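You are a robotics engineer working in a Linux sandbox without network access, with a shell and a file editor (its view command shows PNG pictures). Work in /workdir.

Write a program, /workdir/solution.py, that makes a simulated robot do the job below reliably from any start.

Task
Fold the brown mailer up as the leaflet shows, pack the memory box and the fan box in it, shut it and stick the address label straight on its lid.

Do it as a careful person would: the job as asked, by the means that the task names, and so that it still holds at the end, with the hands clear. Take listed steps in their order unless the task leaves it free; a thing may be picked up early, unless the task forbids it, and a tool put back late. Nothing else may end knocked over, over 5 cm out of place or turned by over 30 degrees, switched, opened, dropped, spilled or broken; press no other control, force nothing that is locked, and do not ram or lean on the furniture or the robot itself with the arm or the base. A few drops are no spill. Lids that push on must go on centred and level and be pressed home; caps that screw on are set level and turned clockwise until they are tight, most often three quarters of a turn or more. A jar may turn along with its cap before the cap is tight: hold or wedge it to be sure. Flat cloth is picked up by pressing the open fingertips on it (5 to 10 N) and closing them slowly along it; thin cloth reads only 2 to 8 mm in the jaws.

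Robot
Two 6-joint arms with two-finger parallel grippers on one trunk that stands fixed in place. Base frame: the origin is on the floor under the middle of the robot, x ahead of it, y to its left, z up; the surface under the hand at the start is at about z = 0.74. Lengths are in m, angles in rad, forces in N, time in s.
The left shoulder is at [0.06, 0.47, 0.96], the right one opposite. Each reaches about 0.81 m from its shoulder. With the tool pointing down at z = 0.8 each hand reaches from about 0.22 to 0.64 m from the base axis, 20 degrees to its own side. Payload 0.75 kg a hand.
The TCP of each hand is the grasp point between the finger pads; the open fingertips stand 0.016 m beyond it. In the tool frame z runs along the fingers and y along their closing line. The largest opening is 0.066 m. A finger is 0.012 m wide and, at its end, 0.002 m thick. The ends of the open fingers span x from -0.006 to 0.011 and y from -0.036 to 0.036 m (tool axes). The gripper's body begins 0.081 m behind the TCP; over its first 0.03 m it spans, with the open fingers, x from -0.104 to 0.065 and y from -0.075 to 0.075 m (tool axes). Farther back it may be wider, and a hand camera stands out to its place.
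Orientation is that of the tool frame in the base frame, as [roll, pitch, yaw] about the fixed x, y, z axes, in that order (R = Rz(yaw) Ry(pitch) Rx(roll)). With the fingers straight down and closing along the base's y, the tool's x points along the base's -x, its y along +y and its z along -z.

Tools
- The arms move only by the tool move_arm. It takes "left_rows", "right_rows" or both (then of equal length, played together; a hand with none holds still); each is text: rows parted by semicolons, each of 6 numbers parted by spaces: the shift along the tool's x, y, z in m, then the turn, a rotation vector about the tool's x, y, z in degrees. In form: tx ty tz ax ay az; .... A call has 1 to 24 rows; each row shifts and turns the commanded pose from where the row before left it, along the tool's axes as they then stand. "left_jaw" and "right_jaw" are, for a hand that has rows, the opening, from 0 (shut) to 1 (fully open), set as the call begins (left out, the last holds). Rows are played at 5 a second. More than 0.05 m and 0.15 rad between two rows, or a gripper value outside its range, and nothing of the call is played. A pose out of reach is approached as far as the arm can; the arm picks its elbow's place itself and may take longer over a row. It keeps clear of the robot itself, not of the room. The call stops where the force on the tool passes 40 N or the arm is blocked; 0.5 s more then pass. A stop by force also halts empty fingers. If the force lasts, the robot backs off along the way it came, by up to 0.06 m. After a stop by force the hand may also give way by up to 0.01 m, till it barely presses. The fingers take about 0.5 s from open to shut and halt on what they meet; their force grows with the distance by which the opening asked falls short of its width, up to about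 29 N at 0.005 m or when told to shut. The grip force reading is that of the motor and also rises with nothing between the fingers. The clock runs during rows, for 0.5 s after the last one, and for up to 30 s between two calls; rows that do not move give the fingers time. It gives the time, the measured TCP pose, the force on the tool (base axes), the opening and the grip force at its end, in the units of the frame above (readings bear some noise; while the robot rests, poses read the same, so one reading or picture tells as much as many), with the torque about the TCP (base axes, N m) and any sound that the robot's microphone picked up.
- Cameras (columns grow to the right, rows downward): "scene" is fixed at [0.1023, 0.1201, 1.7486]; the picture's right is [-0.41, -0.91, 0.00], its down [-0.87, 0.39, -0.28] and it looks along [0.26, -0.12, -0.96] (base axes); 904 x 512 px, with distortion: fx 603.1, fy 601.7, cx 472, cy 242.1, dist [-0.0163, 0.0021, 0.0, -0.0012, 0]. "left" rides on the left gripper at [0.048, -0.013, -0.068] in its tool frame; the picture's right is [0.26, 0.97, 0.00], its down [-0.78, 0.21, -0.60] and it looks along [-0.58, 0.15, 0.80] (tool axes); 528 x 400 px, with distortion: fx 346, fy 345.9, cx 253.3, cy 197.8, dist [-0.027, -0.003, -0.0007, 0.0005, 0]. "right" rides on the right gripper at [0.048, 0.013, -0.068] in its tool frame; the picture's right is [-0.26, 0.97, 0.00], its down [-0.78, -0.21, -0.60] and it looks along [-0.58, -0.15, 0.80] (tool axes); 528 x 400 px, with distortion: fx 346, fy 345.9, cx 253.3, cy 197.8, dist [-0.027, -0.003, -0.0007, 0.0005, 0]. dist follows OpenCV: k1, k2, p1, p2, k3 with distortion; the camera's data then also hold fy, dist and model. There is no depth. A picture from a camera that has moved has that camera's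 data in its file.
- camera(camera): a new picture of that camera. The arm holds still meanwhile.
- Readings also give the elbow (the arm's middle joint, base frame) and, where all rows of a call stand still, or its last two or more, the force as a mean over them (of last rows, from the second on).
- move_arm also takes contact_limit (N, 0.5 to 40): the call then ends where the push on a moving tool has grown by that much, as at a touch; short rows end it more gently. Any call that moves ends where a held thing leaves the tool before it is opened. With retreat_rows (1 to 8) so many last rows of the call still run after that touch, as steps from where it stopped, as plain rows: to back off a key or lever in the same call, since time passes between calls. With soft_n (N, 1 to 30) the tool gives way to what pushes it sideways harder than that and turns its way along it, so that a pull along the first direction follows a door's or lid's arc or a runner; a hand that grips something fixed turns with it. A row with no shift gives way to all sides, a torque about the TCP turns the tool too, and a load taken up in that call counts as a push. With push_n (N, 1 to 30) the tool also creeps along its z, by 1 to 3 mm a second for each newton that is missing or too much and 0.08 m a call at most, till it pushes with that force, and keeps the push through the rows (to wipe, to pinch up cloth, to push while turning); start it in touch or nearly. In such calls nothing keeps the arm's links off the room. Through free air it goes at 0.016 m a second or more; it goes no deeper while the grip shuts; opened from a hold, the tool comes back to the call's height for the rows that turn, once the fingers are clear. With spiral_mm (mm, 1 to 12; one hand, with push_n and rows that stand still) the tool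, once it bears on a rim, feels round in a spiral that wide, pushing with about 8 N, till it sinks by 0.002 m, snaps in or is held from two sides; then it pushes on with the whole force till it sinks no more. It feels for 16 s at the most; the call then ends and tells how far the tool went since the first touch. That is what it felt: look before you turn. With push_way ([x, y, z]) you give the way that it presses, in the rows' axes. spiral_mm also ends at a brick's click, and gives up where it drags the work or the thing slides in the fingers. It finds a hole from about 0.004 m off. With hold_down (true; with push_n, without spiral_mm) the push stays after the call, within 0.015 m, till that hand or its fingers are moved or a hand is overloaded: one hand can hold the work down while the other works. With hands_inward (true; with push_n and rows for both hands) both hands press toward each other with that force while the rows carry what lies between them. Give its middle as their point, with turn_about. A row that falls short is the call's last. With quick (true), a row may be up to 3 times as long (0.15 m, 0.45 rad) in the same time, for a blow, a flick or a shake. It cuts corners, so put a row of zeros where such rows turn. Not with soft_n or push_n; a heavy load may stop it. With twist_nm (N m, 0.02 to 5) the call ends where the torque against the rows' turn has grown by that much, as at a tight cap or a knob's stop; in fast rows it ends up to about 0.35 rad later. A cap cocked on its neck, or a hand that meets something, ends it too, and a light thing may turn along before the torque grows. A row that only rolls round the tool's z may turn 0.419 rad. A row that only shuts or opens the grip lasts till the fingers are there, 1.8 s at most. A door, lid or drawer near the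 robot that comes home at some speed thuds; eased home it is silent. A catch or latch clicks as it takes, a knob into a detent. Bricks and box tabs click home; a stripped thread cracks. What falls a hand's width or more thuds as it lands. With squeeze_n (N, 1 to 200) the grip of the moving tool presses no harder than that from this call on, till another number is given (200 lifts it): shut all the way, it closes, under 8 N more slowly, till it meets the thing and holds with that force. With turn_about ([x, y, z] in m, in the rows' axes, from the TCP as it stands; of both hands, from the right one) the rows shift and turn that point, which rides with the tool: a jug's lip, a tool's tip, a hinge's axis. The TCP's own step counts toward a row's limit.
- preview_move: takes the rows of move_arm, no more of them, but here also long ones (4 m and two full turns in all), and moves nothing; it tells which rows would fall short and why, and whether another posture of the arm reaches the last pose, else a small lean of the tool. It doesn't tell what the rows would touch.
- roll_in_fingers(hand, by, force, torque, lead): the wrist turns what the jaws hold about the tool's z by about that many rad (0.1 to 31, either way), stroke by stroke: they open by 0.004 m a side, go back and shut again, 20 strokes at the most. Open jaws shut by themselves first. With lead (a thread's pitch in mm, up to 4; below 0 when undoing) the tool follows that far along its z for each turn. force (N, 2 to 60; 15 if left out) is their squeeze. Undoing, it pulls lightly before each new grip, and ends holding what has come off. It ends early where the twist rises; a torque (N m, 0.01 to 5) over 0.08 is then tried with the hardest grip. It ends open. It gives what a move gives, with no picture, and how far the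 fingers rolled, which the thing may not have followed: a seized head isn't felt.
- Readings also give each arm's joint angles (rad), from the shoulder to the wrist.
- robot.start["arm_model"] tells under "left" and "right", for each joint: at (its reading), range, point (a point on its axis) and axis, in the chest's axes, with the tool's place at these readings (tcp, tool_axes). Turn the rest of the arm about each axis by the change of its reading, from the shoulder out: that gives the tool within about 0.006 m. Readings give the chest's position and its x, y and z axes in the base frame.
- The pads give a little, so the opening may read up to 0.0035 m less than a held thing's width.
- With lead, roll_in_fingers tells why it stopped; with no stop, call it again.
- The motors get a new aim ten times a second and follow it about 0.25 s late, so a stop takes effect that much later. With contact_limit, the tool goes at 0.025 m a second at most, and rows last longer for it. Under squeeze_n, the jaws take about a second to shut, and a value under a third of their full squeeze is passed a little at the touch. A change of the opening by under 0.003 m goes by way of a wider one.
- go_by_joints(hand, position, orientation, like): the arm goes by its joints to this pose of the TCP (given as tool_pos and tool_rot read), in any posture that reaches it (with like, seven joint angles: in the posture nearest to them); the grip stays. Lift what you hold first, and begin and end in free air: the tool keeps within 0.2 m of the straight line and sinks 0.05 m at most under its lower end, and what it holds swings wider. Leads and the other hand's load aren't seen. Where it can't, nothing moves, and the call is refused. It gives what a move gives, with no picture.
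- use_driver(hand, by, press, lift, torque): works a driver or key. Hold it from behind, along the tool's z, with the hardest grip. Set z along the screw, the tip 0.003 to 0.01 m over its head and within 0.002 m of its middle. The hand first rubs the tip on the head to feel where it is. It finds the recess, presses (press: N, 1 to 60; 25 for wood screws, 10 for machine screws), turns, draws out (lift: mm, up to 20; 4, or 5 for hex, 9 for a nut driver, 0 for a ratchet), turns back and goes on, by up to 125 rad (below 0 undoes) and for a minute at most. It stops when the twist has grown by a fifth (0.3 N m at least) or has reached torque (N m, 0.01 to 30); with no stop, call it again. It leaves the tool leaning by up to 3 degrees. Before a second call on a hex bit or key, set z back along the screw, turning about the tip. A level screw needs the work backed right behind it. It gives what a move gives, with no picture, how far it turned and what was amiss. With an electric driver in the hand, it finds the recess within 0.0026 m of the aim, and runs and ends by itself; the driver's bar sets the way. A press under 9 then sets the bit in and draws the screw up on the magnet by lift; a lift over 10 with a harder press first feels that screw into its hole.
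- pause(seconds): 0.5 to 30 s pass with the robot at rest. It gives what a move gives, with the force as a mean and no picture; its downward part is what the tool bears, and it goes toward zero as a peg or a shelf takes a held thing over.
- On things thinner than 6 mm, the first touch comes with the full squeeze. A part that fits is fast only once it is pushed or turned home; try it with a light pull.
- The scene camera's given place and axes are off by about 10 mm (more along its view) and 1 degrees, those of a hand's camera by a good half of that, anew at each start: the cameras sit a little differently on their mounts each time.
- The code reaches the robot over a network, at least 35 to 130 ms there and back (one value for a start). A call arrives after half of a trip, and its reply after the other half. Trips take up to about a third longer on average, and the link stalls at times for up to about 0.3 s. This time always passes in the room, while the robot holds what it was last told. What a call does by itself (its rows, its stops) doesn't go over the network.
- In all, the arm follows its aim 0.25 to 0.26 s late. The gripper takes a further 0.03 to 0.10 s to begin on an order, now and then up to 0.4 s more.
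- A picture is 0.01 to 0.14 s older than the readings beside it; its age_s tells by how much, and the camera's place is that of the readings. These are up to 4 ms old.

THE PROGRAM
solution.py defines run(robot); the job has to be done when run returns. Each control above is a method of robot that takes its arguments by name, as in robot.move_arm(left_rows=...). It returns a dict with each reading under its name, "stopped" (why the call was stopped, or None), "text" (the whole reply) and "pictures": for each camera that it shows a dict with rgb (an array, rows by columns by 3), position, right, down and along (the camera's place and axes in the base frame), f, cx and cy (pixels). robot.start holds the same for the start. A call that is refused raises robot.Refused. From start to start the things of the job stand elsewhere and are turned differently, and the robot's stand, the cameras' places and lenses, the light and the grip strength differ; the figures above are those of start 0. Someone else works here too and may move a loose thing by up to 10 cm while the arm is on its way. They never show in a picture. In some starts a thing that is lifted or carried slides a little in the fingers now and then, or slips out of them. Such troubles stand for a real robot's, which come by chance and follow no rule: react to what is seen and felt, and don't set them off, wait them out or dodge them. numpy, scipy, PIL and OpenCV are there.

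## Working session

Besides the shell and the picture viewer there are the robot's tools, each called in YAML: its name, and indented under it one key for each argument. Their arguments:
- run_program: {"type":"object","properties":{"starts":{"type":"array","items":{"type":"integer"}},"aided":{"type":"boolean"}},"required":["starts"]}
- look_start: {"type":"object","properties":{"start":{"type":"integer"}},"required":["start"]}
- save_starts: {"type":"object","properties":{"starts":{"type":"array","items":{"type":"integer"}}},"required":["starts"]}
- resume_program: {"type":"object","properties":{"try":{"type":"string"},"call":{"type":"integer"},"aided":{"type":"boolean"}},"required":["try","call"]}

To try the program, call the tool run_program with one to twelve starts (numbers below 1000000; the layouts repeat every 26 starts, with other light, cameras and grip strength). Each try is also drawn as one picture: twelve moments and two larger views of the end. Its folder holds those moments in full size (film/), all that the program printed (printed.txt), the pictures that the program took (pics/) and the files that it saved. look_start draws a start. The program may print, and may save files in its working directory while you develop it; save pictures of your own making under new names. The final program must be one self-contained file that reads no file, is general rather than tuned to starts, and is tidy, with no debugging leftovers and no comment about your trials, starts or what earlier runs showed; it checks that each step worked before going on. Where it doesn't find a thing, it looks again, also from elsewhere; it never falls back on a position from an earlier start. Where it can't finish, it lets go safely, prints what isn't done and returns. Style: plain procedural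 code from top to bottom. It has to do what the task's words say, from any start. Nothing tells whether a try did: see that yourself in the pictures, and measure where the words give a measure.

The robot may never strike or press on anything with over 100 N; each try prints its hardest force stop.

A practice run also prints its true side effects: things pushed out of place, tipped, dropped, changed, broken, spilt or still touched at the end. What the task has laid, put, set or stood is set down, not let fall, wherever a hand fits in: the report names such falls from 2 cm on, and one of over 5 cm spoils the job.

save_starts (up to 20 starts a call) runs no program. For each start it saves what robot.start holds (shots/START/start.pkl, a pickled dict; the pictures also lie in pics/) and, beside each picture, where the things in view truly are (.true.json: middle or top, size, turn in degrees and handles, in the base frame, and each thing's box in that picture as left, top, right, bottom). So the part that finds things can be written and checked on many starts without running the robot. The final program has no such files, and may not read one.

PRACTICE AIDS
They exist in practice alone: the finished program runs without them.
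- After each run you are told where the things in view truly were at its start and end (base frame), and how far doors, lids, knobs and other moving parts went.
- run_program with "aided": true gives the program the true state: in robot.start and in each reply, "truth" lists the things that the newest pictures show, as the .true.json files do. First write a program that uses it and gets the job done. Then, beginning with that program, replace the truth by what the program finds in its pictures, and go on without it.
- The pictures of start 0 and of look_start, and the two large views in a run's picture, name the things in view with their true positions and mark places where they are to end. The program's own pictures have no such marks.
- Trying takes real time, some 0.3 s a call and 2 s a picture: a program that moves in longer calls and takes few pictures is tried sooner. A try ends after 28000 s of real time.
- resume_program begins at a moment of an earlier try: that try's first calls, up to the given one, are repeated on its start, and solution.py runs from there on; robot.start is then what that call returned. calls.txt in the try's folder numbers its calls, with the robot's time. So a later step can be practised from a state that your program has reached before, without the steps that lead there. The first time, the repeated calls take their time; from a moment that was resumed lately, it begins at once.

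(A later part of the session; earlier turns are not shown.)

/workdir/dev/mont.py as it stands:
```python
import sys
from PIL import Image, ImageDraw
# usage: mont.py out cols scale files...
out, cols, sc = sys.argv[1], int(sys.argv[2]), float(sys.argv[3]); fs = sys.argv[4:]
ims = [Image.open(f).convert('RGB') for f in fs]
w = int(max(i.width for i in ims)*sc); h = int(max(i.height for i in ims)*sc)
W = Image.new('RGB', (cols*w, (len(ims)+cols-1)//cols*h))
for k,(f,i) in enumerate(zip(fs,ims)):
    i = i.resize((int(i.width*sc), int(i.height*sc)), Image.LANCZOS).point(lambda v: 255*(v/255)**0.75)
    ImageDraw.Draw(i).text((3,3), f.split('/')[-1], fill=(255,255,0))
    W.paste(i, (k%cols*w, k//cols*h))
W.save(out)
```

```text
truly, parts that move: brown mailer right front ear turns from 90 (shut) to 0 (open) degrees: -0 at the start, -0 to -0 on the way, -0 at the end; brown mailer right outer wall turns from 90 (shut) to 0 (open) degrees: -0 at the start, -0 to -0 on the way, -0 at the end; brown mailer front wall turns from 90 (shut) to 0 (open) degrees: 0 at the start, 0 to 0 on the way, 0 at the end; brown mailer right inner wall turns from 90 (shut) to 0 (open) degrees: 0 at the start, 0 to 0 on the way, 0 at the end; brown mailer right wall top turns from 90 (shut) to 0 (open) degrees: 0 at the start, 0 to 0 on the way, 0 at the end; brown mailer right back ear turns from 90 (shut) to 0 (open) degrees: 0 at the start, 0 to 0 on the way, 0 at the end; brown mailer back wall turns from 90 (shut) to 0 (open) degrees: -0 at the start, -0 to -0 on the way, -0 at the end; brown mailer left front ear turns from 90 (shut) to 0 (open) degrees: -0 at the start, -0 to -0 on the way, -0 at the end
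FAILED calibrate

start 6: the program ran to its end; ended at 45 s after 24 calls; force stops 0; side effects: none; picture: runs/053_start6/film.png
truly, at the start (base frame, m): brown mailer middle [0.408, 0.241, 0.741], turned -68.0 degrees; memory box middle [0.493, -0.076, 0.748], turned -44.0 degrees; brown mailer inside top [0.412, 0.243, 0.743], turned -68.0 degrees; fan box middle [0.365, -0.134, 0.751], turned 62.0 degrees; address label middle [0.419, -0.287, 0.815], turned -128.0 degrees; label feeder middle [0.439, -0.303, 0.777], turned -128.0 degrees; brown mailer front wall middle [0.325, 0.207, 0.741], turned to 0.0 degrees (shut 90.0, open 0.0); brown mailer right front ear middle [0.37, 0.101, 0.741], turned to -0.0 degrees (shut 90.0, open 0.0); brown mailer right outer wall middle [0.457, 0.123, 0.741], turned to -0.0 degrees (shut 90.0, open 0.0); brown mailer right wall top middle [0.471, 0.089, 0.741], turned to 0.0 degrees (shut 90.0, open 0.0); brown mailer left front ear middle [0.282, 0.314, 0.741], turned to -0.0 degrees (shut 90.0, open 0.0); brown mailer right inner wall middle [0.485, 0.055, 0.741], turned to 0.0 degrees (shut 90.0, open 0.0); mailer leaflet middle [0.686, -0.153, 0.873], turned -91.0 degrees; brown mailer back wall middle [0.492, 0.275, 0.741], turned to -0.0 degrees (shut 90.0, open 0.0); brown mailer left outer wall middle [0.36, 0.359, 0.741], turned to -0.0 degrees (shut 90.0, open 0.0); brown mailer right back ear middle [0.534, 0.168, 0.741], turned to 0.0 degrees (shut 90.0, open 0.0)
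truly, at the end (base frame, m): brown mailer middle [0.408, 0.241, 0.741], turned -68.0 degrees; memory box middle [0.493, -0.076, 0.748], turned -44.0 degrees; brown mailer inside top [0.412, 0.243, 0.743], turned -68.0 degrees; fan box middle [0.365, -0.134, 0.751], turned 62.0 degrees; address label middle [0.419, -0.287, 0.815], turned -128.0 degrees; label feeder middle [0.439, -0.303, 0.777], turned -128.0 degrees; brown mailer left inner wall middle [0.332, 0.428, 0.741], turned to 0.0 degrees (shut 90.0, open 0.0); brown mailer left wall top middle [0.346, 0.394, 0.741], turned to 0.0 degrees (shut 90.0, open 0.0); brown mailer left front ear middle [0.282, 0.314, 0.741], turned to -0.0 degrees (shut 90.0, open 0.0); brown mailer left outer wall middle [0.36, 0.359, 0.741], turned to -0.0 degrees (shut 90.0, open 0.0); brown mailer left back ear middle [0.447, 0.381, 0.741], turned to 0.0 degrees (shut 90.0, open 0.0); brown mailer front wall middle [0.325, 0.207, 0.741], turned to 0.0 degrees (shut 90.0, open 0.0); brown mailer left lid wing middle [0.533, 0.408, 0.741], turned to 0.0 degrees (shut 90.0, open 0.0); brown mailer back wall middle [0.492, 0.275, 0.741], turned to -0.0 degrees (shut 90.0, open 0.0); mailer leaflet middle [0.686, -0.153, 0.873], turned -91.0 degrees
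truly, parts that move: brown mailer front wall turns from 90 (shut) to 0 (open) degrees: 0 at the start, 0 to 0 on the way, 0 at the end; brown mailer right front ear turns from 90 (shut) to 0 (open) degrees: -0 at the start, -0 to -0 on the way, -0 at the end; brown mailer right outer wall turns from 90 (shut) to 0 (open) degrees: -0 at the start, -0 to -0 on the way, -0 at the end; brown mailer right wall top turns from 90 (shut) to 0 (open) degrees: 0 at the start, 0 to 0 on the way, 0 at the end; brown mailer left front ear turns from 90 (shut) to 0 (open) degrees: -0 at the start, -0 to -0 on the way, -0 at the end; brown mailer right inner wall turns from 90 (shut) to 0 (open) degrees: 0 at the start, 0 to 0 on the way, 0 at the end; brown mailer back wall turns from 90 (shut) to 0 (open) degrees: -0 at the start, -0 to -0 on the way, -0 at the end; brown mailer left outer wall turns from 90 (shut) to 0 (open) degrees: -0 at the start, -0 to -0 on the way, -0 at the end
FAILED calibrate

start 7: the program ran to its end; ended at 184 s after 103 calls; force stops 0; side effects: none; picture: runs/053_start7/film.png
truly, at the start (base frame, m): brown mailer middle [0.473, 0.372, 0.741], turned -47.0 degrees; memory box middle [0.388, 0.113, 0.748], turned -60.0 degrees; brown mailer inside top [0.476, 0.374, 0.743], turned -47.0 degrees; fan box middle [0.354, -0.068, 0.751], turned 174.0 degrees; address label middle [0.415, -0.206, 0.815], turned -98.0 degrees; brown mailer left outer wall middle [0.386, 0.464, 0.741], turned to -0.0 degrees (shut 90.0, open 0.0); brown mailer left wall top middle [0.36, 0.492, 0.741], turned to 0.0 degrees (shut 90.0, open 0.0); brown mailer left front ear middle [0.33, 0.394, 0.741], turned to -0.0 degrees (shut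 90.0, open 0.0); brown mailer left inner wall middle [0.335, 0.518, 0.741], turned to 0.0 degrees (shut 90.0, open 0.0); brown mailer left back ear middle [0.459, 0.517, 0.741], turned to 0.0 degrees (shut 90.0, open 0.0); brown mailer front wall middle [0.408, 0.31, 0.741], turned to 0.0 degrees (shut 90.0, open 0.0); brown mailer back wall middle [0.539, 0.434, 0.741], turned to -0.0 degrees (shut 90.0, open 0.0); label feeder middle [0.44, -0.21, 0.777], turned -98.0 degrees; brown mailer left lid wing middle [0.53, 0.573, 0.741], turned to 0.0 degrees (shut 90.0, open 0.0); brown mailer lid middle [0.604, 0.495, 0.741], turned to -0.0 degrees (shut 90.0, open 0.0); brown mailer right front ear middle [0.488, 0.227, 0.741], turned to -0.0 degrees (shut 90.0, open 0.0)
truly, at the end (base frame, m): brown mailer middle [0.473, 0.372, 0.741], turned -47.0 degrees; memory box middle [0.388, 0.113, 0.748], turned -60.0 degrees; brown mailer inside top [0.476, 0.374, 0.743], turned -47.0 degrees; fan box middle [0.354, -0.068, 0.751], turned 174.0 degrees; address label middle [0.415, -0.206, 0.815], turned -98.0 degrees; brown mailer left front ear middle [0.33, 0.394, 0.741], turned to -0.0 degrees (shut 90.0, open 0.0); brown mailer front wall middle [0.408, 0.31, 0.741], turned to 0.0 degrees (shut 90.0, open 0.0); brown mailer left outer wall middle [0.386, 0.464, 0.741], turned to -0.0 degrees (shut 90.0, open 0.0); brown mailer left wall top middle [0.36, 0.492, 0.741], turned to 0.0 degrees (shut 90.0, open 0.0); label feeder middle [0.44, -0.21, 0.777], turned -98.0 degrees; brown mailer left inner wall middle [0.335, 0.518, 0.741], turned to 0.0 degrees (shut 90.0, open 0.0); brown mailer left back ear middle [0.459, 0.517, 0.741], turned to 0.0 degrees (shut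 90.0, open 0.0); brown mailer back wall middle [0.539, 0.434, 0.741], turned to -0.0 degrees (shut 90.0, open 0.0); brown mailer right front ear middle [0.488, 0.227, 0.741], turned to -0.0 degrees (shut 90.0, open 0.0); brown mailer right outer wall middle [0.561, 0.279, 0.741], turned to -0.0 degrees (shut 90.0, open 0.0); brown mailer right wall top middle [0.587, 0.252, 0.741], turned to 0.0 degrees (shut 90.0, open 0.0)
truly, parts that move: brown mailer left outer wall turns from 90 (shut) to 0 (open) degrees: -0 at the start, -0 to -0 on the way, -0 at the end; brown mailer left wall top turns from 90 (shut) to 0 (open) degrees: 0 at the start, 0 to 0 on the way, 0 at the end; brown mailer left front ear turns from 90 (shut) to 0 (open) degrees: -0 at the start, -0 to -0 on the way, -0 at the end; brown mailer left inner wall turns from 90 (shut) to 0 (open) degrees: 0 at the start, 0 to 0 on the way, 0 at the end; brown mailer left back ear turns from 90 (shut) to 0 (open) degrees: 0 at the start, 0 to 0 on the way, 0 at the end; brown mailer front wall turns from 90 (shut) to 0 (open) degrees: 0 at the start, 0 to 0 on the way, 0 at the end; brown mailer back wall turns from 90 (shut) to 0 (open) degrees: -0 at the start, -0 to -0 on the way, -0 at the end; brown mailer left lid wing turns from 90 (shut) to 0 (open) degrees: 0 at the start, 0 to 0 on the way, 0 at the end

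start 8: the program ran to its end; ended at 32 s after 23 calls; force stops 0; side effects: none; picture: runs/053_start8/film.png
truly, at the start (base frame, m): brown mailer middle [0.467, 0.271, 0.741], turned -20.0 degrees; memory box middle [0.332, 0.123, 0.748], turned -8.0 degrees; brown mailer inside top [0.468, 0.275, 0.743], turned -20.0 degrees; fan box middle [0.409, -0.127, 0.751], turned 44.0 degrees; address label middle [0.337, -0.274, 0.815], turned -84.0 degrees; brown mailer back wall middle [0.498, 0.356, 0.741], turned to -0.0 degrees (shut 90.0, open 0.0); brown mailer left back ear middle [0.389, 0.394, 0.741], turned to 0.0 degrees (shut 90.0, open 0.0); brown mailer left outer wall middle [0.347, 0.315, 0.741], turned to -0.0 degrees (shut 90.0, open 0.0); brown mailer left wall top middle [0.312, 0.327, 0.741], turned to 0.0 degrees (shut 90.0, open 0.0); brown mailer front wall middle [0.436, 0.186, 0.741], turned to 0.0 degrees (shut 90.0, open 0.0); brown mailer lid middle [0.528, 0.44, 0.741], turned to -0.0 degrees (shut 90.0, open 0.0); brown mailer left front ear middle [0.328, 0.227, 0.741], turned to -0.0 degrees (shut 90.0, open 0.0); brown mailer left lid wing middle [0.428, 0.476, 0.741], turned to 0.0 degrees (shut 90.0, open 0.0); brown mailer right back ear middle [0.605, 0.315, 0.741], turned to 0.0 degrees (shut 90.0, open 0.0); brown mailer left inner wall middle [0.277, 0.34, 0.741], turned to 0.0 degrees (shut 90.0, open 0.0); brown mailer right outer wall middle [0.587, 0.227, 0.741], turned to -0.0 degrees (shut 90.0, open 0.0)
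truly, at the end (base frame, m): brown mailer middle [0.467, 0.271, 0.741], turned -20.0 degrees; memory box middle [0.332, 0.123, 0.748], turned -8.0 degrees; brown mailer inside top [0.468, 0.275, 0.743], turned -20.0 degrees; fan box middle [0.409, -0.127, 0.751], turned 44.0 degrees; address label middle [0.337, -0.274, 0.815], turned -84.0 degrees; label feeder middle [0.363, -0.271, 0.777], turned -84.0 degrees; brown mailer left inner wall middle [0.277, 0.34, 0.741], turned to 0.0 degrees (shut 90.0, open 0.0); brown mailer left wall top middle [0.312, 0.327, 0.741], turned to 0.0 degrees (shut 90.0, open 0.0); brown mailer left outer wall middle [0.347, 0.315, 0.741], turned to -0.0 degrees (shut 90.0, open 0.0); brown mailer left back ear middle [0.389, 0.394, 0.741], turned to 0.0 degrees (shut 90.0, open 0.0); brown mailer left front ear middle [0.328, 0.227, 0.741], turned to -0.0 degrees (shut 90.0, open 0.0); brown mailer left lid wing middle [0.428, 0.476, 0.741], turned to 0.0 degrees (shut 90.0, open 0.0); mailer leaflet middle [0.603, -0.134, 0.873], turned -92.0 degrees; brown mailer back wall middle [0.498, 0.356, 0.741], turned to -0.0 degrees (shut 90.0, open 0.0); brown mailer front wall middle [0.436, 0.186, 0.741], turned to 0.0 degrees (shut 90.0, open 0.0); brown mailer lid middle [0.528, 0.44, 0.741], turned to -0.0 degrees (shut 90.0, open 0.0)
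truly, parts that move: brown mailer back wall turns from 90 (shut) to 0 (open) degrees: -0 at the start, -0 to -0 on the way, -0 at the end; brown mailer left back ear turns from 90 (shut) to 0 (open) degrees: 0 at the start, 0 to 0 on the way, 0 at the end; brown mailer left outer wall turns from 90 (shut) to 0 (open) degrees: -0 at the start, -0 to -0 on the way, -0 at the end; brown mailer left wall top turns from 90 (shut) to 0 (open) degrees: 0 at the start, 0 to 0 on the way, 0 at the end; brown mailer front wall turns from 90 (shut) to 0 (open) degrees: 0 at the start, 0 to 0 on the way, 0 at the end; brown mailer lid turns from 90 (shut) to 0 (open) degrees: -0 at the start, -0 to -0 on the way, -0 at the end; brown mailer left front ear turns from 90 (shut) to 0 (open) degrees: -0 at the start, -0 to -0 on the way, -0 at the end; brown mailer left lid wing turns from 90 (shut) to 0 (open) degrees: 0 at the start, 0 to 0 on the way, 0 at the end
FAILED calibrate

start 10: the program ran to its end; ended at 175 s after 100 calls; force stops 0; side effects: none; picture: runs/053_start10/film.png
truly, at the start (base frame, m): brown mailer middle [0.4, 0.376, 0.741], turned -106.0 degrees; memory box middle [0.443, 0.029, 0.748], turned 96.0 degrees; brown mailer inside top [0.404, 0.375, 0.743], turned -106.0 degrees; fan box middle [0.33, 0.029, 0.751], turned 84.0 degrees; address label middle [0.406, -0.157, 0.815], turned -91.0 degrees; brown mailer front wall middle [0.313, 0.401, 0.741], turned to 0.0 degrees (shut 90.0, open 0.0); brown mailer left front ear middle [0.346, 0.511, 0.741], turned to -0.0 degrees (shut 90.0, open 0.0); brown mailer right inner wall middle [0.345, 0.182, 0.741], turned to 0.0 degrees (shut 90.0, open 0.0); brown mailer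 left outer wall middle [0.435, 0.499, 0.741], turned to -0.0 degrees (shut 90.0, open 0.0); label feeder middle [0.432, -0.158, 0.777], turned -91.0 degrees; brown mailer back wall middle [0.487, 0.351, 0.741], turned to -0.0 degrees (shut 90.0, open 0.0); brown mailer right front ear middle [0.283, 0.29, 0.741], turned to -0.0 degrees (shut 90.0, open 0.0); brown mailer left wall top middle [0.445, 0.535, 0.741], turned to 0.0 degrees (shut 90.0, open 0.0); brown mailer right outer wall middle [0.365, 0.254, 0.741], turned to -0.0 degrees (shut 90.0, open 0.0); brown mailer left back ear middle [0.517, 0.462, 0.741], turned to 0.0 degrees (shut 90.0, open 0.0); brown mailer right wall top middle [0.355, 0.218, 0.741], turned to 0.0 degrees (shut 90.0, open 0.0)
truly, at the end (base frame, m): brown mailer middle [0.4, 0.376, 0.741], turned -106.0 degrees; memory box middle [0.443, 0.029, 0.748], turned 96.0 degrees; brown mailer inside top [0.404, 0.375, 0.743], turned -106.0 degrees; fan box middle [0.33, 0.029, 0.751], turned 84.0 degrees; address label middle [0.406, -0.157, 0.815], turned -91.0 degrees; brown mailer right wall top middle [0.355, 0.218, 0.741], turned to 0.0 degrees (shut 90.0, open 0.0); brown mailer right outer wall middle [0.365, 0.254, 0.741], turned to -0.0 degrees (shut 90.0, open 0.0); brown mailer right back ear middle [0.454, 0.241, 0.741], turned to 0.0 degrees (shut 90.0, open 0.0); brown mailer right inner wall middle [0.345, 0.182, 0.741], turned to 0.0 degrees (shut 90.0, open 0.0); brown mailer right lid wing middle [0.543, 0.224, 0.741], turned to 0.0 degrees (shut 90.0, open 0.0); brown mailer right front ear middle [0.283, 0.29, 0.741], turned to -0.0 degrees (shut 90.0, open 0.0); brown mailer back wall middle [0.487, 0.351, 0.741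], turned to -0.0 degrees (shut 90.0, open 0.0); label feeder middle [0.432, -0.158, 0.777], turned -91.0 degrees; brown mailer lid middle [0.573, 0.327, 0.741], turned to -0.0 degrees (shut 90.0, open 0.0); brown mailer front wall middle [0.313, 0.401, 0.741], turned to 0.0 degrees (shut 90.0, open 0.0); brown mailer tuck flap middle [0.655, 0.304, 0.741], turned to -0.0 degrees (shut 90.0, open 0.0)
truly, parts that move: brown mailer front wall turns from 90 (shut) to 0 (open) degrees: 0 at the start, 0 to 0 on the way, 0 at the end; brown mailer left front ear turns from 90 (shut) to 0 (open) degrees: -0 at the start, -0 to -0 on the way, -0 at the end; brown mailer right inner wall turns from 90 (shut) to 0 (open) degrees: 0 at the start, 0 to 0 on the way, 0 at the end; brown mailer left outer wall turns from 90 (shut) to 0 (open) degrees: -0 at the start, -0 to -0 on the way, -0 at the end; brown mailer back wall turns from 90 (shut) to 0 (open) degrees: -0 at the start, -0 to -0 on the way, -0 at the end; brown mailer right front ear turns from 90 (shut) to 0 (open) degrees: -0 at the start, -0 to -0 on the way, -0 at the end; brown mailer left wall top turns from 90 (shut) to 0 (open) degrees: 0 at the start, 0 to 0 on the way, 0 at the end; brown mailer right outer wall turns from 90 (shut) to 0 (open) degrees: -0 at the start, -0 to -0 on the way, -0 at the end

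start 12: the program ran to its end; ended at 48 s after 27 calls; force stops 0; side effects: none; picture: runs/053_start12/film.png
truly, at the start (base frame, m): brown mailer middle [0.314, 0.224, 0.741], turned -87.0 degrees; memory box middle [0.409, -0.04, 0.748], turned -161.0 degrees; brown mailer inside top [0.318, 0.224, 0.743], turned -87.0 degrees; fan box middle [0.406, -0.139, 0.751], turned -8.0 degrees; address label middle [0.331, -0.268, 0.815], turned -101.0 degrees; brown mailer right outer wall middle [0.321, 0.096, 0.741], turned to -0.0 degrees (shut 90.0, open 0.0); brown mailer front wall middle [0.224, 0.219, 0.741], turned to -0.0 degrees (shut 90.0, open 0.0); brown mailer right front ear middle [0.231, 0.104, 0.741], turned to -0.0 degrees (shut 90.0, open 0.0); brown mailer back wall middle [0.405, 0.229, 0.741], turned to -0.0 degrees (shut 90.0, open 0.0); label feeder middle [0.356, -0.272, 0.777], turned -101.0 degrees; brown mailer right wall top middle [0.323, 0.059, 0.741], turned to 0.0 degrees (shut 90.0, open 0.0); brown mailer right back ear middle [0.409, 0.114, 0.741], turned to 0.0 degrees (shut 90.0, open 0.0); brown mailer right inner wall middle [0.325, 0.022, 0.741], turned to 0.0 degrees (shut 90.0, open 0.0); brown mailer left outer wall middle [0.307, 0.351, 0.741], turned to -0.0 degrees (shut 90.0, open 0.0); brown mailer left front ear middle [0.219, 0.334, 0.741], turned to -0.0 degrees (shut 90.0, open 0.0); brown mailer left back ear middle [0.397, 0.343, 0.741], turned to 0.0 degrees (shut 90.0, open 0.0)
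truly, at the end (base frame, m): brown mailer middle [0.314, 0.224, 0.741], turned -87.0 degrees; memory box middle [0.409, -0.04, 0.748], turned -161.0 degrees; brown mailer inside top [0.318, 0.224, 0.743], turned -87.0 degrees; fan box middle [0.406, -0.139, 0.751], turned -8.0 degrees; address label middle [0.331, -0.268, 0.815], turned -101.0 degrees; label feeder middle [0.356, -0.272, 0.777], turned -101.0 degrees; brown mailer left front ear middle [0.219, 0.334, 0.741], turned to -0.0 degrees (shut 90.0, open 0.0); brown mailer left wall top middle [0.305, 0.388, 0.741], turned to 0.0 degrees (shut 90.0, open 0.0); brown mailer left outer wall middle [0.307, 0.351, 0.741], turned to -0.0 degrees (shut 90.0, open 0.0); brown mailer left inner wall middle [0.304, 0.425, 0.741], turned to 0.0 degrees (shut 90.0, open 0.0); brown mailer front wall middle [0.224, 0.219, 0.741], turned to -0.0 degrees (shut 90.0, open 0.0); brown mailer left back ear middle [0.397, 0.343, 0.741], turned to 0.0 degrees (shut 90.0, open 0.0); brown mailer right front ear middle [0.231, 0.104, 0.741], turned to -0.0 degrees (shut 90.0, open 0.0); brown mailer back wall middle [0.405, 0.229, 0.741], turned to -0.0 degrees (shut 90.0, open 0.0); brown mailer right outer wall middle [0.321, 0.096, 0.741], turned to -0.0 degrees (shut 90.0, open 0.0); brown mailer left lid wing middle [0.488, 0.34, 0.741], turned to 0.0 degrees (shut 90.0, open 0.0)
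truly, parts that move: brown mailer right outer wall turns from 90 (shut) to 0 (open) degrees: -0 at the start, -0 to -0 on the way, -0 at the end; brown mailer front wall turns from 90 (shut) to 0 (open) degrees: -0 at the start, -0 to -0 on the way, -0 at the end; brown mailer right front ear turns from 90 (shut) to 0 (open) degrees: -0 at the start, -0 to -0 on the way, -0 at the end; brown mailer back wall turns from 90 (shut) to 0 (open) degrees: -0 at the start, -0 to -0 on the way, -0 at the end; brown mailer right wall top turns from 90 (shut) to 0 (open) degrees: 0 at the start, 0 to 0 on the way, 0 at the end; brown mailer right back ear turns from 90 (shut) to 0 (open) degrees: 0 at the start, 0 to 0 on the way, 0 at the end; brown mailer right inner wall turns from 90 (shut) to 0 (open) degrees: 0 at the start, 0 to 0 on the way, 0 at the end; brown mailer left outer wall turns from 90 (shut) to 0 (open) degrees: -0 at the start, -0 to -0 on the way, -0 at the end
FAILED calibrate

start 15: the program ran to its end; ended at 39 s after 20 calls; force stops 0; side effects: none; picture: runs/053_start15/film.png
truly, at the start (base frame, m): brown mailer middle [0.359, 0.376, 0.741], turned -85.0 degrees; memory box middle [0.349, 0.031, 0.748], turned 137.0 degrees; brown mailer inside top [0.363, 0.376, 0.743], turned -85.0 degrees; fan box middle [0.313, -0.13, 0.751], turned -176.0 degrees; address label middle [0.345, -0.279, 0.815], turned -94.0 degrees; brown mailer right inner wall middle [0.376, 0.175, 0.741], turned to 0.0 degrees (shut 90.0, open 0.0); mailer leaflet middle [0.57, -0.139, 0.873], turned -97.0 degrees; brown mailer right wall top middle [0.373, 0.212, 0.741], turned to 0.0 degrees (shut 90.0, open 0.0); brown mailer front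 wall middle [0.269, 0.368, 0.741], turned to 0.0 degrees (shut 90.0, open 0.0); brown mailer back wall middle [0.449, 0.383, 0.741], turned to -0.0 degrees (shut 90.0, open 0.0); brown mailer left outer wall middle [0.348, 0.503, 0.741], turned to -0.0 degrees (shut 90.0, open 0.0); brown mailer right outer wall middle [0.37, 0.249, 0.741], turned to -0.0 degrees (shut 90.0, open 0.0); label feeder middle [0.371, -0.28, 0.777], turned -94.0 degrees; brown mailer left front ear middle [0.261, 0.483, 0.741], turned to -0.0 degrees (shut 90.0, open 0.0); brown mailer left back ear middle [0.438, 0.498, 0.741], turned to 0.0 degrees (shut 90.0, open 0.0); brown mailer right front ear middle [0.28, 0.254, 0.741], turned to -0.0 degrees (shut 90.0, open 0.0)
truly, at the end (base frame, m): brown mailer middle [0.359, 0.376, 0.741], turned -85.0 degrees; memory box middle [0.349, 0.031, 0.748], turned 137.0 degrees; brown mailer inside top [0.363, 0.376, 0.743], turned -85.0 degrees; fan box middle [0.313, -0.13, 0.751], turned -176.0 degrees; address label middle [0.345, -0.279, 0.815], turned -94.0 degrees; label feeder middle [0.371, -0.28, 0.777], turned -94.0 degrees; brown mailer left front ear middle [0.261, 0.483, 0.741], turned to -0.0 degrees (shut 90.0, open 0.0); brown mailer front wall middle [0.269, 0.368, 0.741], turned to 0.0 degrees (shut 90.0, open 0.0); brown mailer left outer wall middle [0.348, 0.503, 0.741], turned to -0.0 degrees (shut 90.0, open 0.0); brown mailer left wall top middle [0.345, 0.54, 0.741], turned to -0.0 degrees (shut 90.0, open 0.0); brown mailer left inner wall middle [0.342, 0.577, 0.741], turned to -0.0 degrees (shut 90.0, open 0.0); brown mailer right front ear middle [0.28, 0.254, 0.741], turned to -0.0 degrees (shut 90.0, open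 0.0); brown mailer left back ear middle [0.438, 0.498, 0.741], turned to 0.0 degrees (shut 90.0, open 0.0); brown mailer back wall middle [0.449, 0.383, 0.741], turned to -0.0 degrees (shut 90.0, open 0.0); mailer leaflet middle [0.57, -0.139, 0.873], turned -97.0 degrees; brown mailer right outer wall middle [0.37, 0.249, 0.741], turned to -0.0 degrees (shut 90.0, open 0.0)
truly, parts that move: brown mailer right inner wall turns from 90 (shut) to 0 (open) degrees: 0 at the start, 0 to 0 on the way, 0 at the end; brown mailer right wall top turns from 90 (shut) to 0 (open) degrees: 0 at the start, 0 to 0 on the way, 0 at the end; brown mailer front wall turns from 90 (shut) to 0 (open) degrees: 0 at the start, 0 to 0 on the way, 0 at the end; brown mailer back wall turns from 90 (shut) to 0 (open) degrees: -0 at the start, -0 to -0 on the way, -0 at the end; brown mailer left outer wall turns from 90 (shut) to 0 (open) degrees: -0 at the start, -0 to -0 on the way, -0 at the end; brown mailer right outer wall turns from 90 (shut) to 0 (open) degrees: -0 at the start, -0 to -0 on the way, -0 at the end; brown mailer left front ear turns from 90 (shut) to 0 (open) degrees: -0 at the start, -0 to -0 on the way, -0 at the end; brown mailer left back ear turns from 90 (shut) to 0 (open) degrees: 0 at the start, 0 to 0 on the way, 0 at the end
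FAILED calibrate

start 16: the program ran to its end; ended at 204 s after 104 calls; force stops 0; side effects: none; picture: runs/053_start16/film.png
truly, at the start (base frame, m): brown mailer middle [0.455, 0.312, 0.741], turned -78.0 degrees; memory box middle [0.524, -0.037, 0.748], turned 112.0 degrees; brown mailer inside top [0.459, 0.312, 0.743], turned -78.0 degrees; fan box middle [0.369, 0.006, 0.751], turned 124.0 degrees; address label middle [0.476, -0.197, 0.815], turned -104.0 degrees; brown mailer front wall middle [0.366, 0.292, 0.741], turned to 0.0 degrees (shut 90.0, open 0.0); brown mailer left front ear middle [0.343, 0.405, 0.741], turned to -0.0 degrees (shut 90.0, open 0.0); brown mailer right front ear middle [0.392, 0.18, 0.741], turned to -0.0 degrees (shut 90.0, open 0.0); brown mailer left outer wall middle [0.427, 0.436, 0.741], turned to -0.0 degrees (shut 90.0, open 0.0); brown mailer back wall middle [0.543, 0.331, 0.741], turned to -0.0 degrees (shut 90.0, open 0.0); brown mailer right outer wall middle [0.482, 0.187, 0.741], turned to -0.0 degrees (shut 90.0, open 0.0); brown mailer left wall top middle [0.419, 0.473, 0.741], turned to 0.0 degrees (shut 90.0, open 0.0); brown mailer left back ear middle [0.517, 0.443, 0.741], turned to 0.0 degrees (shut 90.0, open 0.0); brown mailer right wall top middle [0.49, 0.15, 0.741], turned to 0.0 degrees (shut 90.0, open 0.0); brown mailer right back ear middle [0.566, 0.218, 0.741], turned to 0.0 degrees (shut 90.0, open 0.0); brown mailer left inner wall middle [0.412, 0.508, 0.741], turned to 0.0 degrees (shut 90.0, open 0.0)
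truly, at the end (base frame, m): brown mailer middle [0.455, 0.312, 0.741], turned -78.0 degrees; memory box middle [0.524, -0.037, 0.748], turned 112.0 degrees; brown mailer inside top [0.459, 0.312, 0.743], turned -78.0 degrees; fan box middle [0.369, 0.006, 0.751], turned 124.0 degrees; address label middle [0.476, -0.197, 0.815], turned -104.0 degrees; brown mailer left wall top middle [0.419, 0.473, 0.741], turned to 0.0 degrees (shut 90.0, open 0.0); brown mailer left inner wall middle [0.412, 0.508, 0.741], turned to 0.0 degrees (shut 90.0, open 0.0); brown mailer left outer wall middle [0.427, 0.436, 0.741], turned to -0.0 degrees (shut 90.0, open 0.0); brown mailer left front ear middle [0.343, 0.405, 0.741], turned to -0.0 degrees (shut 90.0, open 0.0); brown mailer left back ear middle [0.517, 0.443, 0.741], turned to 0.0 degrees (shut 90.0, open 0.0); label feeder middle [0.501, -0.204, 0.777], turned -104.0 degrees; brown mailer front wall middle [0.366, 0.292, 0.741], turned to 0.0 degrees (shut 90.0, open 0.0); brown mailer back wall middle [0.543, 0.331, 0.741], turned to -0.0 degrees (shut 90.0, open 0.0); brown mailer left lid wing middle [0.607, 0.455, 0.741], turned to 0.0 degrees (shut 90.0, open 0.0); brown mailer lid middle [0.63, 0.35, 0.741], turned to -0.0 degrees (shut 90.0, open 0.0); brown mailer right front ear middle [0.392, 0.18, 0.741], turned to -0.0 degrees (shut 90.0, open 0.0)
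truly, parts that move: brown mailer front wall turns from 90 (shut) to 0 (open) degrees: 0 at the start, 0 to 0 on the way, 0 at the end; brown mailer left front ear turns from 90 (shut) to 0 (open) degrees: -0 at the start, -0 to -0 on the way, -0 at the end; brown mailer right front ear turns from 90 (shut) to 0 (open) degrees: -0 at the start, -0 to -0 on the way, -0 at the end; brown mailer left outer wall turns from 90 (shut) to 0 (open) degrees: -0 at the start, -0 to -0 on the way, -0 at the end; brown mailer back wall turns from 90 (shut) to 0 (open) degrees: -0 at the start, -0 to -0 on the way, -0 at the end; brown mailer right outer wall turns from 90 (shut) to 0 (open) degrees: -0 at the start, -0 to -0 on the way, -0 at the end; brown mailer left wall top turns from 90 (shut) to 0 (open) degrees: 0 at the start, 0 to 0 on the way, 0 at the end; brown mailer left back ear turns from 90 (shut) to 0 (open) degrees: 0 at the start, 0 to 0 on the way, 0 at the end

start 20: the program ran to its end; ended at 31 s after 20 calls; force stops 0; side effects: none; picture: runs/053_start20/film.png
truly, at the start (base frame, m): brown mailer middle [0.356, 0.236, 0.741], turned -77.0 degrees; memory box middle [0.28, -0.25, 0.748], turned -92.0 degrees; brown mailer inside top [0.36, 0.237, 0.743], turned -77.0 degrees; fan box middle [0.374, -0.142, 0.751], turned 2.0 degrees; address label middle [0.374, -0.315, 0.815], turned -100.0 degrees; brown mailer right outer wall middle [0.386, 0.112, 0.741], turned to -0.0 degrees (shut 90.0, open 0.0); brown mailer right back ear middle [0.47, 0.144, 0.741], turned to 0.0 degrees (shut 90.0, open 0.0); brown mailer right wall top middle [0.394, 0.076, 0.741], turned to 0.0 degrees (shut 90.0, open 0.0); brown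 mailer right front ear middle [0.296, 0.104, 0.741], turned to -0.0 degrees (shut 90.0, open 0.0); brown mailer back wall middle [0.445, 0.257, 0.741], turned to -0.0 degrees (shut 90.0, open 0.0); brown mailer right inner wall middle [0.403, 0.04, 0.741], turned to 0.0 degrees (shut 90.0, open 0.0); brown mailer front wall middle [0.269, 0.215, 0.741], turned to 0.0 degrees (shut 90.0, open 0.0); brown mailer right lid wing middle [0.556, 0.173, 0.741], turned to 0.0 degrees (shut 90.0, open 0.0); brown mailer lid middle [0.531, 0.277, 0.741], turned to -0.0 degrees (shut 90.0, open 0.0); brown mailer left outer wall middle [0.327, 0.36, 0.741], turned to -0.0 degrees (shut 90.0, open 0.0); brown mailer left back ear middle [0.417, 0.368, 0.741], turned to 0.0 degrees (shut 90.0, open 0.0)
truly, at the end (base frame, m): brown mailer middle [0.356, 0.236, 0.741], turned -77.0 degrees; memory box middle [0.28, -0.25, 0.748], turned -92.0 degrees; brown mailer inside top [0.36, 0.237, 0.743], turned -77.0 degrees; fan box middle [0.374, -0.142, 0.751], turned 2.0 degrees; address label middle [0.374, -0.315, 0.815], turned -100.0 degrees; label feeder middle [0.399, -0.32, 0.777], turned -100.0 degrees; brown mailer left inner wall middle [0.31, 0.432, 0.741], turned to 0.0 degrees (shut 90.0, open 0.0); brown mailer left wall top middle [0.319, 0.396, 0.741], turned to 0.0 degrees (shut 90.0, open 0.0); brown mailer left front ear middle [0.243, 0.328, 0.741], turned to -0.0 degrees (shut 90.0, open 0.0); brown mailer left outer wall middle [0.327, 0.36, 0.741], turned to -0.0 degrees (shut 90.0, open 0.0); brown mailer left back ear middle [0.417, 0.368, 0.741], turned to 0.0 degrees (shut 90.0, open 0.0); mailer leaflet middle [0.594, -0.195, 0.873], turned -89.0 degrees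; brown mailer front wall middle [0.269, 0.215, 0.741], turned to 0.0 degrees (shut 90.0, open 0.0); brown mailer left lid wing middle [0.507, 0.381, 0.741], turned to 0.0 degrees (shut 90.0, open 0.0); brown mailer back wall middle [0.445, 0.257, 0.741], turned to -0.0 degrees (shut 90.0, open 0.0)
truly, parts that move: brown mailer right outer wall turns from 90 (shut) to 0 (open) degrees: -0 at the start, -0 to -0 on the way, -0 at the end; brown mailer right back ear turns from 90 (shut) to 0 (open) degrees: 0 at the start, 0 to 0 on the way, 0 at the end; brown mailer right wall top turns from 90 (shut) to 0 (open) degrees: 0 at the start, 0 to 0 on the way, 0 at the end; brown mailer right front ear turns from 90 (shut) to 0 (open) degrees: -0 at the start, -0 to -0 on the way, -0 at the end; brown mailer back wall turns from 90 (shut) to 0 (open) degrees: -0 at the start, -0 to -0 on the way, -0 at the end; brown mailer right inner wall turns from 90 (shut) to 0 (open) degrees: 0 at the start, 0 to 0 on the way, 0 at the end; brown mailer front wall turns from 90 (shut) to 0 (open) degrees: 0 at the start, 0 to 0 on the way, 0 at the end; brown mailer right lid wing turns from 90 (shut) to 0 (open) degrees: 0 at the start, 0 to 0 on the way, 0 at the end
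FAILED calibrate

start 21: the program ran to its end; ended at 194 s after 103 calls; force stops 0; side effects: none; picture: runs/053_start21/film.png
truly, at the start (base frame, m): brown mailer middle [0.353, 0.404, 0.741], turned -97.0 degrees; memory box middle [0.347, 0.097, 0.748], turned -171.0 degrees; brown mailer inside top [0.357, 0.404, 0.743], turned -97.0 degrees; fan box middle [0.327, -0.018, 0.751], turned -156.0 degrees; address label middle [0.342, -0.154, 0.815], turned -78.0 degrees; brown mailer right inner wall middle [0.327, 0.204, 0.741], turned to 0.0 degrees (shut 90.0, open 0.0); label feeder middle [0.367, -0.148, 0.777], turned -78.0 degrees; brown mailer right wall top middle [0.332, 0.241, 0.741], turned to 0.0 degrees (shut 90.0, open 0.0); brown mailer right outer wall middle [0.337, 0.278, 0.741], turned to -0.0 degrees (shut 90.0, open 0.0); brown mailer right front ear middle [0.25, 0.302, 0.741], turned to -0.0 degrees (shut 90.0, open 0.0); brown mailer front wall middle [0.264, 0.416, 0.741], turned to 0.0 degrees (shut 90.0, open 0.0); brown mailer right back ear middle [0.427, 0.279, 0.741], turned to 0.0 degrees (shut 90.0, open 0.0); brown mailer left front ear middle [0.279, 0.53, 0.741], turned to -0.0 degrees (shut 90.0, open 0.0); mailer leaflet middle [0.622, -0.022, 0.873], turned -88.0 degrees; brown mailer left outer wall middle [0.369, 0.531, 0.741], turned to -0.0 degrees (shut 90.0, open 0.0); brown mailer back wall middle [0.443, 0.393, 0.741], turned to -0.0 degrees (shut 90.0, open 0.0)
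truly, at the end (base frame, m): brown mailer middle [0.353, 0.404, 0.741], turned -97.0 degrees; memory box middle [0.347, 0.097, 0.748], turned -171.0 degrees; brown mailer inside top [0.357, 0.404, 0.743], turned -97.0 degrees; fan box middle [0.327, -0.018, 0.751], turned -156.0 degrees; address label middle [0.342, -0.154, 0.815], turned -78.0 degrees; label feeder middle [0.367, -0.148, 0.777], turned -78.0 degrees; brown mailer left back ear middle [0.456, 0.507, 0.741], turned to 0.0 degrees (shut 90.0, open 0.0); brown mailer left lid wing middle [0.545, 0.488, 0.741], turned to 0.0 degrees (shut 90.0, open 0.0); brown mailer left inner wall middle [0.379, 0.604, 0.741], turned to 0.0 degrees (shut 90.0, open 0.0); brown mailer left wall top middle [0.374, 0.568, 0.741], turned to 0.0 degrees (shut 90.0, open 0.0); brown mailer left outer wall middle [0.369, 0.531, 0.741], turned to -0.0 degrees (shut 90.0, open 0.0); brown mailer back wall middle [0.443, 0.393, 0.741], turned to -0.0 degrees (shut 90.0, open 0.0); brown mailer lid middle [0.531, 0.381, 0.741], turned to -0.0 degrees (shut 90.0, open 0.0); brown mailer left front ear middle [0.279, 0.53, 0.741], turned to -0.0 degrees (shut 90.0, open 0.0); brown mailer tuck flap middle [0.616, 0.37, 0.741], turned to -0.0 degrees (shut 90.0, open 0.0); brown mailer front wall middle [0.264, 0.416, 0.741], turned to 0.0 degrees (shut 90.0, open 0.0)
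truly, parts that move: brown mailer right inner wall turns from 90 (shut) to 0 (open) degrees: 0 at the start, 0 to 0 on the way, 0 at the end; brown mailer right wall top turns from 90 (shut) to 0 (open) degrees: 0 at the start, 0 to 0 on the way, 0 at the end; brown mailer right outer wall turns from 90 (shut) to 0 (open) degrees: -0 at the start, -0 to -0 on the way, -0 at the end; brown mailer right front ear turns from 90 (shut) to 0 (open) degrees: -0 at the start, -0 to -0 on the way, -0 at the end; brown mailer front wall turns from 90 (shut) to 0 (open) degrees: 0 at the start, 0 to 0 on the way, 0 at the end; brown mailer right back ear turns from 90 (shut) to 0 (open) degrees: 0 at the start, 0 to 0 on the way, 0 at the end; brown mailer left front ear turns from 90 (shut) to 0 (open) degrees: -0 at the start, -0 to -0 on the way, -0 at the end; brown mailer left outer wall turns from 90 (shut) to 0 (open) degrees: -0 at the start, -0 to -0 on the way, -0 at the end
```

```bash
cd /workdir
for s in 2 3 5 6 8 12 15 20; do echo $s $(head -c 120 runs/053_start$s/log.txt | head -1) $(tail -2 runs/053_start$s/log.txt | head -1); done; tail -12 runs/053_start3/log.txt; for s in 7 10 16 21; do cat runs/053_start$s/log.txt; done
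```

```text
2 272/276 221/256 266/264 !! 15 {'left hand out of reach, approached as far as the arm can': "row 4 (row 4: the arm woul <run_path>.Failed: left hand out of reach, approached as far as the arm can
3 189/205 245/286 256/309 !! 13 {'left hand out of reach, approached as far as the arm can': "row 14 (row 14: the arm wo <run_path>.Failed: left hand out of reach, approached as far as the arm can
5 266/263 271/267 292/287 314/309 319/323 296/305 !! 23 {'left hand out of reach, approached as far as the arm can': "ro <run_path>.Failed: left hand out of reach, approached as far as the arm can
6 267/276 282/282 316/333 266/274 260/264 291/303 !! 23 {'left hand out of reach, approached as far as the arm can': "ro <run_path>.Failed: left hand out of reach, approached as far as the arm can
8 249/245 275/282 268/266 278/279 264/261 285/280 !! 22 {'left hand out of reach, approached as far as the arm can': "ro <run_path>.Failed: left hand out of reach, approached as far as the arm can
12 317/316 294/293 288/300 284/298 218/256 284/343 317/354 !! 26 {'left hand out of reach, approached as far as the arm c <run_path>.Failed: left hand out of reach, approached as far as the arm can
15 229/239 263/261 300/296 330/345 !! 19 {'left hand out of reach, approached as far as the arm can': "row 14 (row 14: th <run_path>.Failed: left hand out of reach, approached as far as the arm can
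20 226/234 287/284 249/251 292/304 259/265 !! 19 {'left hand out of reach, approached as far as the arm can': "row 18 (ro <run_path>.Failed: left hand out of reach, approached as far as the arm can
    ~~~~^^^^^^^^^^^^^^^^^^^^^^^^^^^^^^^^^^^^^^^^^^^^^^^^^^^^^^^^^^^^^^^^^^^^^^^^^^^^^^^^^
  File "solution.py", line 1482, in play
    return _play(joints, *a, **k)
  File "solution.py", line 317, in play
    send({hand: commands_for(hand, path, (presses or {}).get(hand, arm[hand]['press']))
    ~~~~^^^^^^^^^^^^^^^^^^^^^^^^^^^^^^^^^^^^^^^^^^^^^^^^^^^^^^^^^^^^^^^^^^^^^^^^^^^^^^^
          for hand, path in joints.items()}, jaws or {}, options)
          ^^^^^^^^^^^^^^^^^^^^^^^^^^^^^^^^^^^^^^^^^^^^^^^^^^^^^^^
  File "solution.py", line 305, in send
    raise Failed(trouble)
<run_path>.Failed: left hand out of reach, approached as far as the arm can

243/238 292/290 245/246 326/326 240/235 320/319 253/253 276/273 262/260 246/241 284/278 354/350 362/361 358/362 383/387 341/341 363/365 340/342 367/366 379/377 381/378   off [0.5 0.7 0.5 0.8 0.6 0.8 0.5 1.  1.2 0.8 0.6 0.5 0.5 0.4 0.7 0.6 0.5 0.4 0.4 0.5]
gauge (5.2,2.6,0.0) [ 0.6 -0.1  0.3]
[-0.1  0.2 -0.6 -0.2 -0.4 -0.3 -0.2 -0.  -0.3  0.7 -0.3  1.1  0.   0.1 -0.2  0.1  1.2] [ 1.1  0.4  0.6 -0.5  1.1 -0.3  0.2  0.1 -0.2 -0.8 -0.1 -1.2 -0.  -0.1 -0.4 -0.1  0. ] 0.6282239
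MARK calibrate 74 clock 132 cpu 6 pics 21
  seen memory box 0.81 (393.4,110.6,-60.5) err (0.2,-0.3,-0.5)
  seen fan box 0.82 (357.8,-70.9,173.5) err (1.8,1.0,-0.5)
  seen feeder 0.57 (419.1,-209.0,-98.0) err (1.2,-1.5,-0.0)
  seen leaflet 0.48 (284.0,-101.0,-90.0) err (34.0,-306.4,3.0)
  seen feeder 0.55 (419.6,-208.9,-97.5) err (1.0,-1.0,0.5)
  seen memory box 0.91 (392.6,112.7,-60.0) err (-2.0,0.0,0.0)
  seen fan box 0.94 (356.6,-70.8,173.5) err (3.0,1.0,-0.5)
#102 look 0.94 0.3s moved (-0.1,0.3,-0.0) err (0.4,0.2,0.3) tilt 0 
MARK probe 103 clock 184 cpu 9 pics 29
289/284 292/287 279/279 268/270 263/259 281/275 234/229 273/270 297/292 249/246 306/304 315/311 320/390 320/321 305/299 302/299 314/311 382/378 333/334 327/387 334/331   off [1.  0.6 0.8 0.5 0.7 0.4 0.6 0.4 1.4 1.  0.5 0.8 0.8 1.2 0.9 1.2 0.6 1.  1.1 0.4]
gauge (2.7,6.2,-0.7) [-0.3 -0.1  0.1]
[ 1.4 -0.5 -1.8  0.1  0.9 -0.   0.3  0.  -0.2 -0.  -0.4  0.1 -0.1 -0.1  0.   0.2  0.6] [-1.   0.4  0.9  0.6 -0.  -0.4 -0.2  0.   0.  -0.3  0.8 -1.3  0.1  0.1 -0.3  0.3  0.2] 0.4799385
MARK calibrate 73 clock 135 cpu 6 pics 21
  seen memory box 0.86 (443.1,23.0,95.5) err (-1.1,0.8,0.2)
  seen fan box 0.56 (331.1,25.1,84.5) err (-0.5,-0.3,1.2)
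  seen feeder 0.50 (405.0,-162.0,-92.0) err (0.6,0.6,-0.3)
  seen leaflet 0.45 (228.0,-101.0,-91.0) err (17.5,-289.1,-2.3)
  seen feeder 0.55 (404.5,-161.4,-91.7) err (0.0,0.0,-0.0)
  seen memory box 0.95 (443.8,24.2,95.8) err (0.0,0.0,0.5)
  seen fan box 0.93 (331.8,25.5,83.8) err (0.0,-1.0,0.5)
#99 look 0.93 0.3s moved (0.0,0.2,0.1) err (-0.3,0.1,0.1) tilt 0 
MARK probe 100 clock 175 cpu 9 pics 29
291/286 301/299 291/287 281/276 303/298 347/348 242/236 269/268 329/326 242/239 266/267 340/337 326/324 333/329 332/335 333/335 375/375 353/355 345/343 340/339 315/314   off [0.4 0.4 0.8 1.1 1.4 0.7 0.7 1.4 1.  1.1 0.9 0.4 0.6 0.7 0.8 1.2 0.7 0.8 0.6 1. ]
gauge (2.8,-0.6,-0.2) [ 0.4 -0.5  0.3]
[-0.   1.1 -0.7 -0.  -0.4 -0.4  0.5  0.2 -0.  -1.2 -0.1  1.1 -0.  -1.   0.1  0.4 -2. ] [ 0.1  0.4 -0.4 -0.5  0.1  0.1  0.4  0.1 -0.1 -2.   0.5  0.6  0.   1.  -0.4 -0.9 -0.9] 0.4954505
MARK calibrate 78 clock 164 cpu 6 pics 21
  seen memory box 0.73 (522.3,-39.5,112.0) err (0.7,0.4,0.2)
  seen fan box 0.75 (367.4,3.8,124.0) err (0.7,0.4,0.2)
  seen feeder 0.50 (474.3,-200.4,-104.5) err (0.5,-0.1,-0.3)
  seen leaflet 0.55 (278.0,-101.0,-90.5) err (13.7,-313.8,-0.3)
  seen feeder 0.56 (473.5,-199.7,-104.7) err (-0.0,-1.0,-0.5)
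  seen memory box 0.90 (523.0,-40.0,111.8) err (0.0,0.0,0.0)
  seen fan box 0.94 (367.3,2.9,123.3) err (-0.0,1.0,-0.5)
#103 look 0.94 0.3s moved (-0.1,-0.2,-0.0) err (0.2,-0.7,0.3) tilt 0 
MARK probe 104 clock 204 cpu 10 pics 29
277/289 250/283 287/292 218/240 253/277 236/234 224/220 273/298 229/230 295/291 297/330 341/336 358/365 332/331 321/323 332/356 343/348 288/293 361/360 321/342 202/321   off [1.2 2.6 1.5 1.3 0.4 0.9 2.  1.  3.5 2.  0.8 0.8 1.1 1.1 1.6 0.6 1.1 0.7 0.8 7.4]
  off [1.2 2.6 1.5 1.3 0.4 0.9 2.  1.  3.5 2.  0.5 0.4 0.6 0.9 0.7 0.7 0.6 0.5 0.6]
gauge (1.0,-2.2,0.1) [-0.2  0.1 -0.4]
[-2.5  0.1  0.5  0.3 -0.4  0.2 -0.3 -0.1  0.1  1.1  0.2 -0.4  0.1  0.6  0.4 -0.7 -0. ] [ 1.7 -0.2 -1.3 -0.4  0.4  0.   0.2 -0.  -0.3 -0.3  0.3 -0.2 -0.1 -0.6 -0.4  0.5  0.9] 0.41977215
MARK calibrate 75 clock 147 cpu 7 pics 21
  seen memory box 0.52 (346.0,95.9,-171.0) err (-0.6,0.5,-0.1)
  seen fan box 0.89 (325.5,-19.3,-157.0) err (0.2,0.5,-1.1)
  seen feeder 0.46 (342.0,-155.8,-78.5) err (1.3,1.0,-0.6)
  seen leaflet 0.41 (230.0,-39.0,-90.0) err (2.4,-294.9,-2.1)
  seen feeder 0.57 (342.0,-155.5,-78.4) err (1.0,1.0,-0.5)
  seen memory box 0.85 (344.3,96.1,-170.4) err (1.0,-0.0,0.5)
  seen fan box 0.92 (325.9,-19.7,-156.9) err (0.0,1.0,-1.0)
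#102 look 0.94 0.3s moved (0.8,0.4,0.1) err (0.6,0.5,-0.3) tilt 0 
MARK probe 103 clock 194 cpu 10 pics 29
```

```bash
cd /workdir; for s in 2 3 5 6 8 12 15 20; do grep -o '"row.*' runs/053_start$s/log.txt | head -1; done; tail -3 runs/053_start2/calls.txt | cut -c1-900; wc -l solution.py; python3 dev/mont.py /tmp/a.png 2 0.8 $(for s in 2 3 8 20; do ls runs/053_start$s/film/*.png | tail -1; done)
```

```text
"row 4 (row 4: the arm would meet the robot's body; short by 0.005 m and 0.07 rad)"}
"row 14 (row 14: the arm would meet the robot's body; short by 0.006 m and 0.122 rad)"}
"row 13 (row 13: the arm would meet the robot's body; short by 0.032 m and 0.087 rad)"}
"row 15 (row 15: the arm would meet the robot's body; short by 0.007 m and 0.07 rad)"}
"row 3 (row 3: the arm would meet the robot's body; short by 0.006 m and 0.035 rad)"}
"row 11 (row 11: the arm would meet the robot's body; short by 0.004 m and 0.052 rad)"}
"row 14 (row 14: the arm would meet the robot's body; short by 0.011 m and 0.14 rad)"}
"row 18 (row 18: the arm would meet the robot's body; short by 0.007 m and 0.052 rad)"}
14 29.9 s move_arm
15 31.2 s move_arm
16 31.3 s camera
1509 solution.py
```

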